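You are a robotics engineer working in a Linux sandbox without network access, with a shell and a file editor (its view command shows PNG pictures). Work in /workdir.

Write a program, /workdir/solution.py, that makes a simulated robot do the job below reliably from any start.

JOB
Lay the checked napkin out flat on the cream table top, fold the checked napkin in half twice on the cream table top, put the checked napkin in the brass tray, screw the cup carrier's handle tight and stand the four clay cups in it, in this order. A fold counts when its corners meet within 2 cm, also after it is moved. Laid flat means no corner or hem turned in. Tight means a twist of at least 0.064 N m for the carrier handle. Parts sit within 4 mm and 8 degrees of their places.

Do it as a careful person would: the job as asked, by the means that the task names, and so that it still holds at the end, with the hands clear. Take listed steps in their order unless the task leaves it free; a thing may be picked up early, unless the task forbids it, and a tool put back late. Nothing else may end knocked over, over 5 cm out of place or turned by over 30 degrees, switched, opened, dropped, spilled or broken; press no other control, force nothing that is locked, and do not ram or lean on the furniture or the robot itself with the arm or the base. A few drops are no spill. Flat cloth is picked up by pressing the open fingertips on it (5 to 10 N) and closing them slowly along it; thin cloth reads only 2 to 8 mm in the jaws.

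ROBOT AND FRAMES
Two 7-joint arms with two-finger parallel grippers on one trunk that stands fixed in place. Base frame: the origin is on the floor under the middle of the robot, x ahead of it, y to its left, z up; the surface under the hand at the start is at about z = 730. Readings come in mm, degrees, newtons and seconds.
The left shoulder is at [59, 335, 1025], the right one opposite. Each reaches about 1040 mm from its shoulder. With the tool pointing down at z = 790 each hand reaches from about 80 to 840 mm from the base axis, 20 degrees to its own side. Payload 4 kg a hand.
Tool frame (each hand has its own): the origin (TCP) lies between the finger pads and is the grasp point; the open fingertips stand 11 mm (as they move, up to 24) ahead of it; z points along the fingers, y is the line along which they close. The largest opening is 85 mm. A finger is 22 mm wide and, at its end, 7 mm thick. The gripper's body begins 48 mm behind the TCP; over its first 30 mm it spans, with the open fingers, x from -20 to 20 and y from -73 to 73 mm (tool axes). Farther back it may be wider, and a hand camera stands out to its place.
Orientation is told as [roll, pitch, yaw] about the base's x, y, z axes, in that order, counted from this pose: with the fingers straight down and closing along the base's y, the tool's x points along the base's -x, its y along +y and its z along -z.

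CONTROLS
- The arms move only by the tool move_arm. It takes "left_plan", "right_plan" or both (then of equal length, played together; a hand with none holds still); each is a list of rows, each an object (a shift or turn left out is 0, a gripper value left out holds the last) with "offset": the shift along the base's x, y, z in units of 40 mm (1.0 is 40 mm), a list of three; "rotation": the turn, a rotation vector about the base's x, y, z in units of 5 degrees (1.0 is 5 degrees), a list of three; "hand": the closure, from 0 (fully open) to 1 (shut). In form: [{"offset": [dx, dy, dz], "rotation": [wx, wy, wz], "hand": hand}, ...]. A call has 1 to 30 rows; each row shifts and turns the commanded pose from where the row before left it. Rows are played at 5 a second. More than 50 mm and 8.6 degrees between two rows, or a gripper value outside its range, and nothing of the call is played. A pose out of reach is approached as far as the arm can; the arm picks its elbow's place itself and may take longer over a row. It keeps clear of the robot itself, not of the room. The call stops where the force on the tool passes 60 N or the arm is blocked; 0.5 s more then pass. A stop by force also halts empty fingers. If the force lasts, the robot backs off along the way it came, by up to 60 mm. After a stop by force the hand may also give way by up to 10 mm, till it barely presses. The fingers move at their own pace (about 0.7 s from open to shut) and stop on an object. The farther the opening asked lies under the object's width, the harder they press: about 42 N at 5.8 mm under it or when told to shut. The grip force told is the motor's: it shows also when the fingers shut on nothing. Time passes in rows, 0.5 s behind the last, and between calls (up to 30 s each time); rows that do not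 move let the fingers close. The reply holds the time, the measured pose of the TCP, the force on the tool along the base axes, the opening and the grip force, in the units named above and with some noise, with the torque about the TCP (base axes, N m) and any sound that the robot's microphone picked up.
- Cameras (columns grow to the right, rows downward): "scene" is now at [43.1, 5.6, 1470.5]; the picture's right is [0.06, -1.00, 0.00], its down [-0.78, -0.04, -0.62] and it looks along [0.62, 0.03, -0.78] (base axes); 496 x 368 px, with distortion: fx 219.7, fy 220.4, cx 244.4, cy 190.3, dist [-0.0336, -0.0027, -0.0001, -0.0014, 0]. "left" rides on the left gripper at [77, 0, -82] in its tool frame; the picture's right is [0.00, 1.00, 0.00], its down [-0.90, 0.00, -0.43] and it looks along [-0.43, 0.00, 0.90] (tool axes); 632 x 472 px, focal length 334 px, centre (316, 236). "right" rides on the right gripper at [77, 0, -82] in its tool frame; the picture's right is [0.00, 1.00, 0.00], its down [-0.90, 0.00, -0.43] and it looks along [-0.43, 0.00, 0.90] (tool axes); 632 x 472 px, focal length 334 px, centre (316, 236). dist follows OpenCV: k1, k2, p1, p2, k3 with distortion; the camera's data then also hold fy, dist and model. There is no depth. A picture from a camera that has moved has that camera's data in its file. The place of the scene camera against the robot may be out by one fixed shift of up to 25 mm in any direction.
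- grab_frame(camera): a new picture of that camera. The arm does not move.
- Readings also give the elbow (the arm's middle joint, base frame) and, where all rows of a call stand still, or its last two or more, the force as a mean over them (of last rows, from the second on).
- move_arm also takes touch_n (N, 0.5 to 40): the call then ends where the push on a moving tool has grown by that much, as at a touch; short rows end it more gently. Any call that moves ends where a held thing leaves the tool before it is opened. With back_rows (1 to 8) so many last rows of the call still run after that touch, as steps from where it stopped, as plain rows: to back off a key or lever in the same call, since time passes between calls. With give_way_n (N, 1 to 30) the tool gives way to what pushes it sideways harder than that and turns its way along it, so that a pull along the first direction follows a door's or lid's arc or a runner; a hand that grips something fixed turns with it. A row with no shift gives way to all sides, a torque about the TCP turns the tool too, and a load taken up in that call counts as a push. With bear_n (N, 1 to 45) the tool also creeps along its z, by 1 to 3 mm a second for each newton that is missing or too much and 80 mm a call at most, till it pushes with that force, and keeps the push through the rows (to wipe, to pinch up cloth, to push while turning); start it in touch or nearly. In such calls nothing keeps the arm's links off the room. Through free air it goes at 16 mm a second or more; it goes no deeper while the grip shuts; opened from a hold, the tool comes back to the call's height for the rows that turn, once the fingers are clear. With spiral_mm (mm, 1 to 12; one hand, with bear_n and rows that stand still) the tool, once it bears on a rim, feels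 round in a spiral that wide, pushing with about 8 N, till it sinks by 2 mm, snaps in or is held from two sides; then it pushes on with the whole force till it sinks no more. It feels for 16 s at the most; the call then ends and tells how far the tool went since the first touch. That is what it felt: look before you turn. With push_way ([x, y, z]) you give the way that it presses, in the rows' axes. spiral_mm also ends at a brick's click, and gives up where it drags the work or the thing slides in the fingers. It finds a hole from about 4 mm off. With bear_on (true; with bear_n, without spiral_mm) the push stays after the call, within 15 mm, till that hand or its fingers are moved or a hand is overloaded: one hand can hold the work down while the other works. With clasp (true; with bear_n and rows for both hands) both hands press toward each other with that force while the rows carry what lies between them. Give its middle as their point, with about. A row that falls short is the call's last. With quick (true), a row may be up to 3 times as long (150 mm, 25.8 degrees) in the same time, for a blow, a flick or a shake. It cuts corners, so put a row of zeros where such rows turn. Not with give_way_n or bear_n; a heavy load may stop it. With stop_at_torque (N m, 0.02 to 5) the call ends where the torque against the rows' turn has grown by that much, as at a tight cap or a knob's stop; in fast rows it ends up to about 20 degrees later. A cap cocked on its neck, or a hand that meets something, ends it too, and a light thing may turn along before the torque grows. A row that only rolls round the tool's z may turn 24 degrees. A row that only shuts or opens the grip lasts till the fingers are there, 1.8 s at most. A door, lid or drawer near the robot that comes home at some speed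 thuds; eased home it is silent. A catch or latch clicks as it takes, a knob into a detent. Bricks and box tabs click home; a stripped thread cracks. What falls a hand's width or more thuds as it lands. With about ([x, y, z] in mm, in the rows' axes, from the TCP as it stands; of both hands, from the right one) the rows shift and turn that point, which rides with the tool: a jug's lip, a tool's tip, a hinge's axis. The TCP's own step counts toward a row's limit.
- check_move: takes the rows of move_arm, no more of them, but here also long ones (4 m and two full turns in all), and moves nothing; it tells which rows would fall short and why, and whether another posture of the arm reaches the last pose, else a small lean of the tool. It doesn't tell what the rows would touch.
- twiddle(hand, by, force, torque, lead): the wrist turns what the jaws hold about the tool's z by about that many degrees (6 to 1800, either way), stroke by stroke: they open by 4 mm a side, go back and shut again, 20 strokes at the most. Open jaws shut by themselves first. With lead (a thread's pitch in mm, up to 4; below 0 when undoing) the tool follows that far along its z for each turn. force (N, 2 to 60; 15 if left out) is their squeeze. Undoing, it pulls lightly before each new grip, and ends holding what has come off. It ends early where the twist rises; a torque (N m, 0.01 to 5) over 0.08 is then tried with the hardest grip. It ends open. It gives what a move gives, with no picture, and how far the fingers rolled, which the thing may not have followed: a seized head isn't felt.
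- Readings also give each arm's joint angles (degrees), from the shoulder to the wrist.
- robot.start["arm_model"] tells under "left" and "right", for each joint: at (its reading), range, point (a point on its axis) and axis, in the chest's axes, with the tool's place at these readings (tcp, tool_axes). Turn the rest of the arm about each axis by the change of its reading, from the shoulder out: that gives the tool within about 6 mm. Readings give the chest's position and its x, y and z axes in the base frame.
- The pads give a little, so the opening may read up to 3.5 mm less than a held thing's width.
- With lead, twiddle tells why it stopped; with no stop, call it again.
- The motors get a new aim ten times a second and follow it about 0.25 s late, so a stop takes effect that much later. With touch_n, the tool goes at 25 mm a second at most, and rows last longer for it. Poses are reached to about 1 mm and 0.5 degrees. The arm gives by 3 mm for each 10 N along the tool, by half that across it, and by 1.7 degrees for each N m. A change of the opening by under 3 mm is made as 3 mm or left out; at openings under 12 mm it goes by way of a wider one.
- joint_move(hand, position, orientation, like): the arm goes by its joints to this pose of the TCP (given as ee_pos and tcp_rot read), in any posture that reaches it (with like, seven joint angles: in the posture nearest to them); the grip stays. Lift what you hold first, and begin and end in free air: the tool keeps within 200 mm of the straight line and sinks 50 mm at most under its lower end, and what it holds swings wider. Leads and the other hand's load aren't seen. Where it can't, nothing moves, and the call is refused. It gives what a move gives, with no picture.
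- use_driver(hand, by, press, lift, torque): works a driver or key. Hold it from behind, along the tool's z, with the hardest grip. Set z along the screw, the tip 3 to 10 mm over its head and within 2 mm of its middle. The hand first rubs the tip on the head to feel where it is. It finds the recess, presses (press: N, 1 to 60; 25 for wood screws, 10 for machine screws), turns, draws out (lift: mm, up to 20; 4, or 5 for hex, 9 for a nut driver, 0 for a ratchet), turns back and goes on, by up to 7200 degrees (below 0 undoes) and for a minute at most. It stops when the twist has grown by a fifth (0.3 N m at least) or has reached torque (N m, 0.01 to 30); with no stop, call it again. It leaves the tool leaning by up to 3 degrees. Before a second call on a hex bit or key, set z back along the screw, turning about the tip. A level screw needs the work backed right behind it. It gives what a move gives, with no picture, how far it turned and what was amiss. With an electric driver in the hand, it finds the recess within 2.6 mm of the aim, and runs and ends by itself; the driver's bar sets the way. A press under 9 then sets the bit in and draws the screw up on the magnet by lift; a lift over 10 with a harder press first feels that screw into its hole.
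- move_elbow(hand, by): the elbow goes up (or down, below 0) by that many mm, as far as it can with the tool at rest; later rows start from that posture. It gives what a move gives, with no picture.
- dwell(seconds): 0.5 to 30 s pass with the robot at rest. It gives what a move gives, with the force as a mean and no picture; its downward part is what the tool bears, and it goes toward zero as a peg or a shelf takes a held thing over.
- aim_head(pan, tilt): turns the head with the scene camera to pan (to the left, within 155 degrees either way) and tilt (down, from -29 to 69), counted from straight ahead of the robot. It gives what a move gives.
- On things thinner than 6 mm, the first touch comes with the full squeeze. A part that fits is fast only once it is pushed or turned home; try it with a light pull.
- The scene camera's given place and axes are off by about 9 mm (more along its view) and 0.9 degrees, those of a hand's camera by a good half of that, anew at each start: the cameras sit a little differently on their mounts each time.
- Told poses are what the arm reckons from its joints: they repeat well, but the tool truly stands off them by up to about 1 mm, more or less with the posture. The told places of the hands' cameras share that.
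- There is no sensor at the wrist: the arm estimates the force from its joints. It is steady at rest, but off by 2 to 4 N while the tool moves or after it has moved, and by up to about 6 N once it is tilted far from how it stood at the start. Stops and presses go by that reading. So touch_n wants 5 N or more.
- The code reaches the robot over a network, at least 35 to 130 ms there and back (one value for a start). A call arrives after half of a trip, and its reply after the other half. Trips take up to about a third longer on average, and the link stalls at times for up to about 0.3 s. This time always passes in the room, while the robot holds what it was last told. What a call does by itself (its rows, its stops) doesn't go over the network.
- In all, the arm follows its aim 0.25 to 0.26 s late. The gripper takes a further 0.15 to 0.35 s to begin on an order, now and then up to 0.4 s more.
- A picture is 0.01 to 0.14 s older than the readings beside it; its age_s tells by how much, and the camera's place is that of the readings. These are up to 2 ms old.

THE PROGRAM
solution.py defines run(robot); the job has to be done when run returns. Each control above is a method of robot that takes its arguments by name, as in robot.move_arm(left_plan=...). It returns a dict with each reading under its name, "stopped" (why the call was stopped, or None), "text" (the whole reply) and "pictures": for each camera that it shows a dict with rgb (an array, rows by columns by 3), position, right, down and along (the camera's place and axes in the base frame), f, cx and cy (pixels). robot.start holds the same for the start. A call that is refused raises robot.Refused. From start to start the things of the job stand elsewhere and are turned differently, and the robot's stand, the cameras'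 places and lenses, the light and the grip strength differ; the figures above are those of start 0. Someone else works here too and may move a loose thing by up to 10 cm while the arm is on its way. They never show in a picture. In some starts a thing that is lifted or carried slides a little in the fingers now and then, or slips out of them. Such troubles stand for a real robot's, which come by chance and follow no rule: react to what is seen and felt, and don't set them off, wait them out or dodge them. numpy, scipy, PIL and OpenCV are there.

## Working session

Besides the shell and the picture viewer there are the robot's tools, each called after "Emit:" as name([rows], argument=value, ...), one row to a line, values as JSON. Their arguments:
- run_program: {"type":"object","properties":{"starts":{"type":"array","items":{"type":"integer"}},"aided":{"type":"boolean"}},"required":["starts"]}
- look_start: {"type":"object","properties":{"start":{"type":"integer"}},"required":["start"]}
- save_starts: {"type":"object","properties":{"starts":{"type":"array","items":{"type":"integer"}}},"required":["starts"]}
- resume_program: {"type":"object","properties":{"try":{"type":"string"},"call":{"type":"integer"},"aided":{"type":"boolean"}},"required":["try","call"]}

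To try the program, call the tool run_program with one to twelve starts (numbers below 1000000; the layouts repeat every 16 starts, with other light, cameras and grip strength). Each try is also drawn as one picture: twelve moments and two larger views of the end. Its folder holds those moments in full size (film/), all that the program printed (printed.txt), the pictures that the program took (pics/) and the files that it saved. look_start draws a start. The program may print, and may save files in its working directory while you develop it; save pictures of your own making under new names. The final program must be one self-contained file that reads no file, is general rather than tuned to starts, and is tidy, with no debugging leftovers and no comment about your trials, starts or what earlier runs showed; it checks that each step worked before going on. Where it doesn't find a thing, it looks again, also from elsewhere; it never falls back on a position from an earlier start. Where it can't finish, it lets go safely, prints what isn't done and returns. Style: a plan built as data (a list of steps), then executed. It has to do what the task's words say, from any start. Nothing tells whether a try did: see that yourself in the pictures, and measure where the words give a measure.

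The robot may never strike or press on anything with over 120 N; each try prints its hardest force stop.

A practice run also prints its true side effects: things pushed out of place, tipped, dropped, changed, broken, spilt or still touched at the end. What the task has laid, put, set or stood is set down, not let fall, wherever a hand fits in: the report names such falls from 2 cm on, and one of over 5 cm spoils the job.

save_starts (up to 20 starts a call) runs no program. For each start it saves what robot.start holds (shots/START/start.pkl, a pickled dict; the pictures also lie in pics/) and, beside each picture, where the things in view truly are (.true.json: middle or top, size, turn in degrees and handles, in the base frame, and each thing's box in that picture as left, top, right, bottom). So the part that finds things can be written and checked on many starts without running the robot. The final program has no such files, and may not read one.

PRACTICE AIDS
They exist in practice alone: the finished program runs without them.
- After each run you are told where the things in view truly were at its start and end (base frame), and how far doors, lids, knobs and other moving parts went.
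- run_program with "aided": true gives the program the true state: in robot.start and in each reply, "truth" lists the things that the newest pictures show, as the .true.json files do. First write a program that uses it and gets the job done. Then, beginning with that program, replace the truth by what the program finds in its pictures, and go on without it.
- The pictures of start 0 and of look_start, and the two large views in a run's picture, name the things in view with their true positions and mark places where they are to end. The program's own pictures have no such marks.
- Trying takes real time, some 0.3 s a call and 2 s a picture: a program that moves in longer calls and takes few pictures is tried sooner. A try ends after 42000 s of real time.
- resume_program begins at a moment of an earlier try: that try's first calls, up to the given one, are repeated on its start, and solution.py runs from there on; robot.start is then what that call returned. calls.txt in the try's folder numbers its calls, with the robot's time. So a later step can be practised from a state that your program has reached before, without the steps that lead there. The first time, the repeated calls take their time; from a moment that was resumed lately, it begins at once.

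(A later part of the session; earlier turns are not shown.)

```bash
cd /workdir; wc -l src/*.py src/*.txt
```

```text
   289 src/carrier.py
   154 src/cell.py
   360 src/cloth.py
    76 src/dev.py
    39 src/dev2.py
    33 src/devcar.py
    50 src/devjob.py
    46 src/devrun.py
    17 src/exp.py
    15 src/exp2.py
     8 src/exp3.py
    55 src/exp4.py
    17 src/exp5.py
    34 src/exp6.py
    15 src/exp7.py
   452 src/find.py
    81 src/job.py
   251 src/motion.py
   113 src/sight.py
   323 src/cloth_old.txt
    14 src/header.txt
  2442 total
```

```bash
cd /workdir; cat src/cloth.py
```

```text
from cell import *

# --- The napkin ---
CORNER_OPENING, HEM_SPAN, BUNDLE_SPAN, TAUT_DIAGONAL = 30.0, 295.0, 330.0, 462.0
FOLD_OPENING = 38.0
PRESS_CREEP = 1.7       # a hand that presses on the table gives way outward
PINCH_FORCE, SMOOTH_FORCE, FIRM_GRIP = 7.0, 4.0, 24.0
LEAST_CLOTH, STIFF_RIDGE, MOST_CLOTH = 0.5, 5.0, 16.0
AWAY, TOWARD = 1, -1
# Ways to lay a hem: where it ends (x from the table's middle), and the path as (mm before the end, height, speed).
HEM_LAYS = {AWAY: (35, [(380, 350, 240), (380, 170, 200), (120, 60, 200), (0, 5, 140)]),
            TOWARD: (-277, [(430, 350, 240), (430, 325, 100), (260, 250, 200), (60, 60, 200), (0, 4, 120)])}
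THERE_AND_BACK = [(-75, 355, 240), (-75, 355, 100), (-75, 325, 100), (95, 250, 200), (265, 80, 200),
                  (215, 98, 160), (165, 112, 160), (115, 98, 160), (72, 64, 150)]
DRAPE = [(235, 195, 240), (235, 165, 100), (124, 119, 200), (45, 30, 200), (0, 7, 110)]
HEM_OPENING, END_INSET, HEM_INSET, MARGIN, RIDGE_INSET = 24.0, 16.8, 9.0, 10.0, 4.0
STRIP_INSETS = {LEFT: 12.0, RIGHT: -5.0}


@dataclass(frozen=True)
class Hold:
    """Two hands on one cloth: how far apart they are, their yaws counted from the line right to left,
    and how far each leans away from the other."""
    span: float
    yaws: tuple
    leans: tuple = (0, 0)

    def poses(self, middle, line=90.0, width=None):
        return {side: reachable(side, Pose(middle + self.span / 2 * outward, line + yaw, -lean * outward, width))
                for side, outward, yaw, lean in zip((LEFT, RIGHT), (heading(line), -heading(line)), self.yaws, self.leans)}

    def path(self, end, lead, points, line=90.0):
        return [Leg(self.poses(end - back * lead + height * UP, line), speed) for back, height, speed in points]


def both(rows):
    return {"left_plan": rows, "right_plan": rows}


def lane(cell):
    """The y of the napkin's middle at which it keeps clear of what stands on the left."""
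    limits = [cell.table[1] - 115, cell.handle[1] - 255, cell.carrier[0][1] - 310] + [cup[1] - 230 for cup in cell.cups]
    return max(min(limits), cell.table[1] - 220)


def see_napkin(cell, near=None, height=490):
    """Finds the napkin, at first looking from that high over the point or over the napkin's lane."""
    def whole(look):
        napkin = find_napkin(look, cell.table, near[2] + 2)
        return napkin if napkin and napkin.whole else None

    near = at_height([cell.table[0] - 100, lane(cell)], TABLE_Z) if near is None else near
    cell.napkin = cell.search("the napkin", whole, RIGHT, near, height, {LEFT: cell.resting(LEFT)})
    cell.note_standing(cell.last_look)
    return cell.napkin


def over(poses, height):
    return {side: pose.but(tip=at_height(pose.tip, TABLE_Z + height)) for side, pose in poses.items()}


def hover(cell, poses, aim=None):
    """Brings these hands over the napkin and checks that it still lies where it was seen last. If there is
    an aim, each hand looks from close by, and aim(side, look) tells where its fingertips are to go."""
    before = cell.last_look
    cell.travel({side: reachable(side, pose) for side, pose in over(poses, 60).items()})
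    for side in (RIGHT, LEFT) if aim else (RIGHT,):
        if has_moved("red", before, cell.look(side), over(poses, 1)[side].tip):
            raise Trouble("the napkin has been moved")
        if aim:
            tip = aim(side, cell.last_look)
            poses = {**poses, side: poses[side].but(tip=tip - PRESS_CREEP * heading(azimuth(tip - SHOULDER[side])))}
    return poses


def press_on(cell, poses, force, height=3.0, aim=None):
    """Presses these hands' fingertips on the napkin."""
    poses = hover(cell, poses, aim)
    cell.rig.reach(Leg(over(poses, 20), speed=140), Leg(over(poses, height), speed=140))
    cell.rig.call("move_arm", bear_n=force, **both([{}] * 4))
    return poses


def pinch(cell, poses, height=3.0, aim=None):
    poses = press_on(cell, poses, PINCH_FORCE, height, aim)
    shut(cell.rig)
    return poses


def shut(rig):
    """Shuts both hands on the cloth. Jaws that stopped before it gave way hold it weakly, so they ease off and shut again."""
    rig.call("move_arm", **both([{"hand": 1.0}]))
    for _ in range(2):
        weak = [side for side in (LEFT, RIGHT) if has_cloth(rig, side) and rig.reading[f"{side}_grasp_force"] < FIRM_GRIP]
        if weak:
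            rig.call("move_arm", **{f"{side}_plan": [{"hand": closure(rig.width(side) + 3.5)}, {"hand": 1.0}] for side in weak})
    if not holds(rig):
        raise Trouble("the napkin is not in both hands")


def has_cloth(rig, side):
    return LEAST_CLOTH < rig.width(side) < MOST_CLOTH


def holds(rig):
    return has_cloth(rig, LEFT) and has_cloth(rig, RIGHT)


def corner_grips(cell, side, corner, turn, opening=CORNER_OPENING):
    """The poses to pinch the corner if the hand is to turn by that much afterwards, each after its worth."""
    grips = []
    for flip, slant, lean in product((0, 180), (0, 25, -25), (0, 12, -12, 24, -24)):
        yaw = azimuth(corner.inward) + flip + slant
        with suppress(Trouble):
            pose = Pose(corner.tip + (opening / 2 + 2) * corner.inward, yaw, lean * heading(yaw), opening)
            pose = reachable(side, pose, heading(yaw))
            pose = pose.shifted(np.clip(0.7 * (pose.lean @ corner.inward), 0, 9) * corner.inward)
            roll = (yaw - arm_azimuth(side, pose)) % 360
            room = min(cell.clearance(pose, opening), 12)
            if room > 2 and 15 < roll < 345 and 30 < roll + turn < 330:
                grips.append(((room - 12) / 6 - abs(slant) / 100 - abs(lean) / 100 - abs(roll + turn - 180) / 600, pose))
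    return grips


def choose_corners(cell, napkin, last_lead, shunned, opening):
    """The poses to pinch the two corners that look most like the ends of a hem, and the way to lay that hem."""
    choices = []
    for left, right in permutations(napkin.corners(), 2):
        turn = wrap(90 - azimuth(left.tip - right.tip))
        outward = (left.tip + right.tip) / 2 - napkin.middle
        lead = AWAY if outward @ np.cross(left.tip - right.tip, UP) > 0 else TOWARD
        worth = pair_score(left, right) + (0.7 * (lead != last_lead) if napkin.spread < 0.85
                                           else 0.5 * (lead == AWAY) + 2 * (abs(turn) < 45))
        worth -= 0.7 * sum(apart(corner.tip, spot) < 40 for corner in (left, right) for spot in shunned) ** 2
        if apart(left.tip, right.tip) > 170 and abs(turn) < 100:
            choices.append((worth, left, right, lead, turn))
    best, chosen = -np.inf, None
    for worth, left, right, lead, turn in sorted(choices, key=lambda choice: -choice[0]):
        if worth < best:
            break
        for first, second in product(corner_grips(cell, LEFT, left, turn, opening),
                                     corner_grips(cell, RIGHT, right, turn, opening)):
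            poses = {LEFT: first[1], RIGHT: second[1]}
            if worth + first[0] + second[0] > best and hands_apart(poses) > 30:
                best, chosen = worth + first[0] + second[0], (poses, lead)
    if not chosen:
        raise Trouble("no two corners of the napkin can be taken")
    return chosen


def lay_hem(cell, poses, lead):
    """Lifts the pinched corners, draws the cloth taut between them and lays it down behind them."""
    rig = cell.rig
    between = poses[LEFT].tip - poses[RIGHT].tip
    hold = Hold(np.linalg.norm(between) - 15, tuple(poses[side].yaw - azimuth(between) for side in (LEFT, RIGHT)))
    x, points = HEM_LAYS[lead]
    end = at_height([cell.table[0] + x, lane(cell)], TABLE_Z)
    lifted = at_height([cell.table[0] - 170, lane(cell)], TABLE_Z + 340)
    middle = poses[RIGHT].tip + between / 2
    rig.reach(Leg(hold.poses(middle + [-20, -25, 150], azimuth(between)), speed=200), Leg(hold.poses(lifted)))
    if hold.span < HEM_SPAN - 15:
        wide = replace(hold, span=BUNDLE_SPAN if cell.napkin.spread < 0.3 else HEM_SPAN)
        taut = rig.move(Leg(wide.poses(lifted), speed=18), touch_n=5)
        hold = replace(hold, span=apart(rig.pose(LEFT).tip, rig.pose(RIGHT).tip) - 8) if taut else wide
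    elif hold.span < HEM_SPAN + 15:
        hold = replace(hold, span=HEM_SPAN)
    if not holds(rig):
        raise Trouble("the napkin has slipped out of a hand")
    rig.reach(*hold.path(end, lead * heading(0), points))
    spread_corners(rig, 7)


def spread_corners(rig, by):
    """Opens the jaws while they press on the hem's ends and move apart, which flattens what they had gathered."""
    outward = unit(rig.pose(LEFT).tip - rig.pose(RIGHT).tip) * [1, 1, 0]
    rig.call("move_arm", bear_n=SMOOTH_FORCE, **{
        f"{side}_plan": [{}, {}, {"offset": (sign * by * outward / 40).tolist(), "hand": closure(CORNER_OPENING)}, {}, {}]
        for side, sign in ((LEFT, 1), (RIGHT, -1))})
    rig.reach(Leg({side: rig.pose(side).shifted(50 * UP) for side in (LEFT, RIGHT)}))


def is_open(napkin):
    """Whether no more than wrinkles are left."""
    return napkin.spread > 0.9 and side_lengths(napkin.quadrangle()).min() > NAPKIN_SIDE - 26 and napkin.blunt().max() < 11


def is_flat(napkin):
    return (napkin.spread > 0.935 and side_lengths(napkin.quadrangle()).min() > NAPKIN_SIDE - 19
            and napkin.blunt().max() < 9)


def smooth(cell):
    """Strokes the corners of the napkin's shorter diagonal outward, till it is flat and square."""
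    rig = cell.rig
    for _ in range(4):
        corners = cell.napkin.four_corners()
        diagonals = [apart(corners[index].tip, corners[index + 2].tip) for index in (0, 1)]
        ends = dict(zip((RIGHT, LEFT), corners[np.argmin(diagonals)::2]))
        grips = {side: corner_grips(cell, side, corner, 0) for side, corner in ends.items()}
        if not is_open(cell.napkin) or not all(grips.values()) or (is_flat(cell.napkin) and np.ptp(diagonals) < 4):
            return
        press_on(cell, {side: max(grips[side], key=lambda grip: grip[0])[1].shifted(12 * ends[side].inward)
                        for side in ends}, SMOOTH_FORCE)
        stroke = 3 + 0.42 * (max(*diagonals, TAUT_DIAGONAL) - min(diagonals))
        rig.call("move_arm", bear_n=SMOOTH_FORCE, **{
            f"{side}_plan": [{"offset": (-stroke * corner.inward / 40).tolist()}, {}] for side, corner in ends.items()})
        rig.reach(Leg({side: rig.pose(side).shifted(50 * UP) for side in ends}))
        see_napkin(cell)


def put_down(cell, side):
    """Lets go with the other hand, and lays out what hangs from this one."""
    rig, other = cell.rig, RIGHT if side == LEFT else LEFT
    if rig.pose(side).tip[2] > TABLE_Z + 40:
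        spot = at_height([cell.table[0], lane(cell) + (100 if side == LEFT else -60)], TABLE_Z + 10)
        rig.move(Leg({other: rig.pose(other).but(width=30)}, rows=4))
        rig.move(Leg({other: cell.resting(other), side: reachable(side, Pose(spot + [-250, 0, 250], 180))}),
                 Leg({side: reachable(side, Pose(spot, 180))}, speed=180))


def drop_hold(cell):
    """Lets go of the napkin, low over the table."""
    for side in (LEFT, RIGHT):
        if has_cloth(cell.rig, side):
            put_down(cell, side)
    cell.rig.move(Leg({side: cell.rig.pose(side).but(width=32) for side in (LEFT, RIGHT)}, rows=4))


def lay_flat(cell, lays=8):
    """Lays one hem after the other and smooths the napkin till it is flat. Spots where laying did not
    help are shunned, and after a miss the jaws take in more cloth."""
    lead, shunned, opening = TOWARD, [], CORNER_OPENING
    see_napkin(cell)
    smooth(cell)
    for _ in range(lays):
        before = cell.napkin
        if is_flat(before):
            return
        poses, way = choose_corners(cell, before, lead, shunned, opening)
        try:
            pinch(cell, poses)
            lay_hem(cell, poses, way)
            lead, shunned, opening = way, [cell.rig.pose(side).tip for side in poses], CORNER_OPENING
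        except Trouble as trouble:
            print(f"Taking the napkin again: {trouble}.")
            shunned += [pose.tip for side, pose in poses.items() if not has_cloth(cell.rig, side)]
            opening = CORNER_OPENING + 8
            drop_hold(cell)
        shunned = shunned if see_napkin(cell).spread < before.spread + 0.1 else []
        smooth(cell)
    if not is_flat(cell.napkin):
        raise Trouble("the napkin does not lie flat")


def drape(cell, hold, end, line):
    """Lifts the held line of the cloth till both sides hang, and stands it at the end with them trailing."""
    rig, lead = cell.rig, heading(line - 90)
    left, right = rig.pose(LEFT).tip, rig.pose(RIGHT).tip
    hold = replace(hold, span=apart(left, right) - 1)
    rig.reach(Leg(hold.poses(at_height((left + right) / 2, TABLE_Z + 190), azimuth(left - right)), speed=200))
    if not holds(rig):
        raise Trouble("the napkin has slipped out of a hand")
    rig.reach(*hold.path(end, lead, DRAPE, line), Leg(hold.poses(end + 7 * UP, line, 24), rows=2),
              Leg(hold.poses(end + 7 * UP, line), rows=2), Leg(hold.poses(end + 55 * UP, line)))


def pinch_middle(cell, hold):
    """Pinches the line that halves the strip: with the left hand at its crease, with the right one at its hems."""
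    def aim(side, look):
        end, outward = (ends[0], across) if side == LEFT else (ends[1], -across)
        edge, along = find_edge(look, end, outward)
        stripe = edge - beyond * ahead
        middle = to_stripe(look, stripe - 15 * outward, ahead, 9) if side == LEFT else to_stripe(look, stripe - 3.5 * outward, along, 2)
        return edge + middle * ahead - STRIP_INSETS[side] * outward

    corners = np.roll(cell.napkin.quadrangle(), -1, axis=0)
    beyond = wider_margin(cell.last_look, corners) * STRIPE_OFF_MIDDLE
    ends = [cloth_middle(cell.last_look, corners, inset) for inset in (17, -17)]
    across = unit(ends[0] - ends[1])
    ahead = np.cross(across, UP)
    pinch(cell, replace(hold, span=apart(*ends) + 16).poses((ends[0] + ends[1]) / 2, azimuth(across), FOLD_OPENING), 5, aim=aim)


def is_folded(napkin, folds):
    """Whether the outline is that of the napkin after so many folds."""
    sides = side_lengths(napkin.box())[:2] - np.array([1, 2 / folds]) * NAPKIN_SIDE / 2
    return np.abs(sides).max() < 20 and napkin.spread > 0.85 / 2 ** folds


def check_fold(cell, folds, near, height):
    if not is_folded(see_napkin(cell, near, height), folds):
        raise Trouble("its edges do not meet")
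    cell.folds = folds


def fold_first(cell):
    """Lifts the far hem by its ends, lays the napkin's free half down behind it and brings the hem back
    onto the free one, of which a narrow margin stays bare."""
    def aim(side, look):
        sign = 1 if side == LEFT else -1
        return free_corner(look, cell.table, heading(line - 90 + sign * 45)) - sign * END_INSET * heading(line) + HEM_INSET * heading(line + 90)

    rig = cell.rig
    _, right, left, _ = cell.napkin.quadrangle()
    hold, line = Hold(apart(left, right) - 2 * END_INSET, (90, 90)), azimuth(left - right)
    pinch(cell, hold.poses((left + right) / 2 + HEM_INSET * heading(line + 90), line, HEM_OPENING), aim=aim)
    left, right = rig.pose(LEFT).tip, rig.pose(RIGHT).tip
    hold, hem = replace(hold, span=apart(left, right) - HEM_OPENING + 8), at_height([cell.table[0] - 60, lane(cell)], TABLE_Z)
    rig.reach(*hold.path((left + right) / 2, heading(0), [(0, 20, 100), (20, 150, 200)], azimuth(left - right)),
              *hold.path(hem, heading(0), THERE_AND_BACK))
    if not holds(rig):
        raise Trouble("the napkin has slipped out of a hand")
    left, right = (free_corner(cell.look(side), cell.table, heading(way)) for side, way in ((LEFT, 45), (RIGHT, -45)))
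    line = azimuth(left - right)
    lead = heading(line - 90)
    end = (left + right) / 2 - (HEM_INSET + MARGIN) * lead
    rig.reach(*hold.path(end, lead, [(17, 35, 120), (3, 18, 80)], line),
              *replace(hold, span=hold.span - 16).path(end, lead, [(0, 6, 60)], line))
    spread_corners(rig, 21)
    check_fold(cell, 1, hem - [83, 0, 0], 400)


def fold_second(cell):
    """Lifts the strip's middle, turns it to lie across and lays it down away from the robot."""
    hold = Hold(0, (0, 0), (20, 0))
    pinch_middle(cell, hold)
    if cell.rig.width(RIGHT) > STIFF_RIDGE:
        cell.rig.call("move_arm", bear_n=SMOOTH_FORCE, **both([{}, {"hand": closure(FOLD_OPENING)}, {}]))
        raise Trouble("a stiff ridge keeps the jaws off the lower layer")
    end = at_height([cell.table[0] - 60, lane(cell) + 70], TABLE_Z)
    drape(cell, hold, end, 90)
    check_fold(cell, 2, end - [83, 0, 0], 340)


def fetch_tray(cell):
    """Draws the tray up to where both hands reach over it."""
    slide_tray(cell, cell.tray[0], lambda tray: (at_height([630, lane(cell) - 165], TABLE_Z), 0.0))


def put_in_tray(cell):
    """Carries the folded napkin by the ridge that the second fold has left standing."""
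    rig = cell.rig
    _, right, left, _ = see_napkin(cell, cell.napkin.middle, 340).quadrangle()
    hold, line = Hold(apart(left, right) - 18, (180, 0)), azimuth(left - right)
    poses = hold.poses((left + right) / 2 + RIDGE_INSET * heading(line + 90), line, 34)
    hover(cell, poses)
    rig.reach(Leg(over(poses, 25), speed=140), Leg(over(poses, 5.5), speed=80), Leg(over(poses, 5.5), rows=2))
    shut(rig)
    middle, yaw = cell.tray
    drape(cell, hold, middle + 75 * heading(yaw) + TRAY_FLOOR * UP, yaw + 90)
    check_fold(cell, 2, middle + TRAY_FLOOR * UP, 340)
    cell.folded_away = True


def napkin_needs(cell):
    """The action that the napkin calls for as it lies now."""
    if cell.folds and is_folded(see_napkin(cell), cell.folds):
        return fold_second if cell.folds == 1 else fetch_tray
    cell.folds = 0
    return park_tray
```

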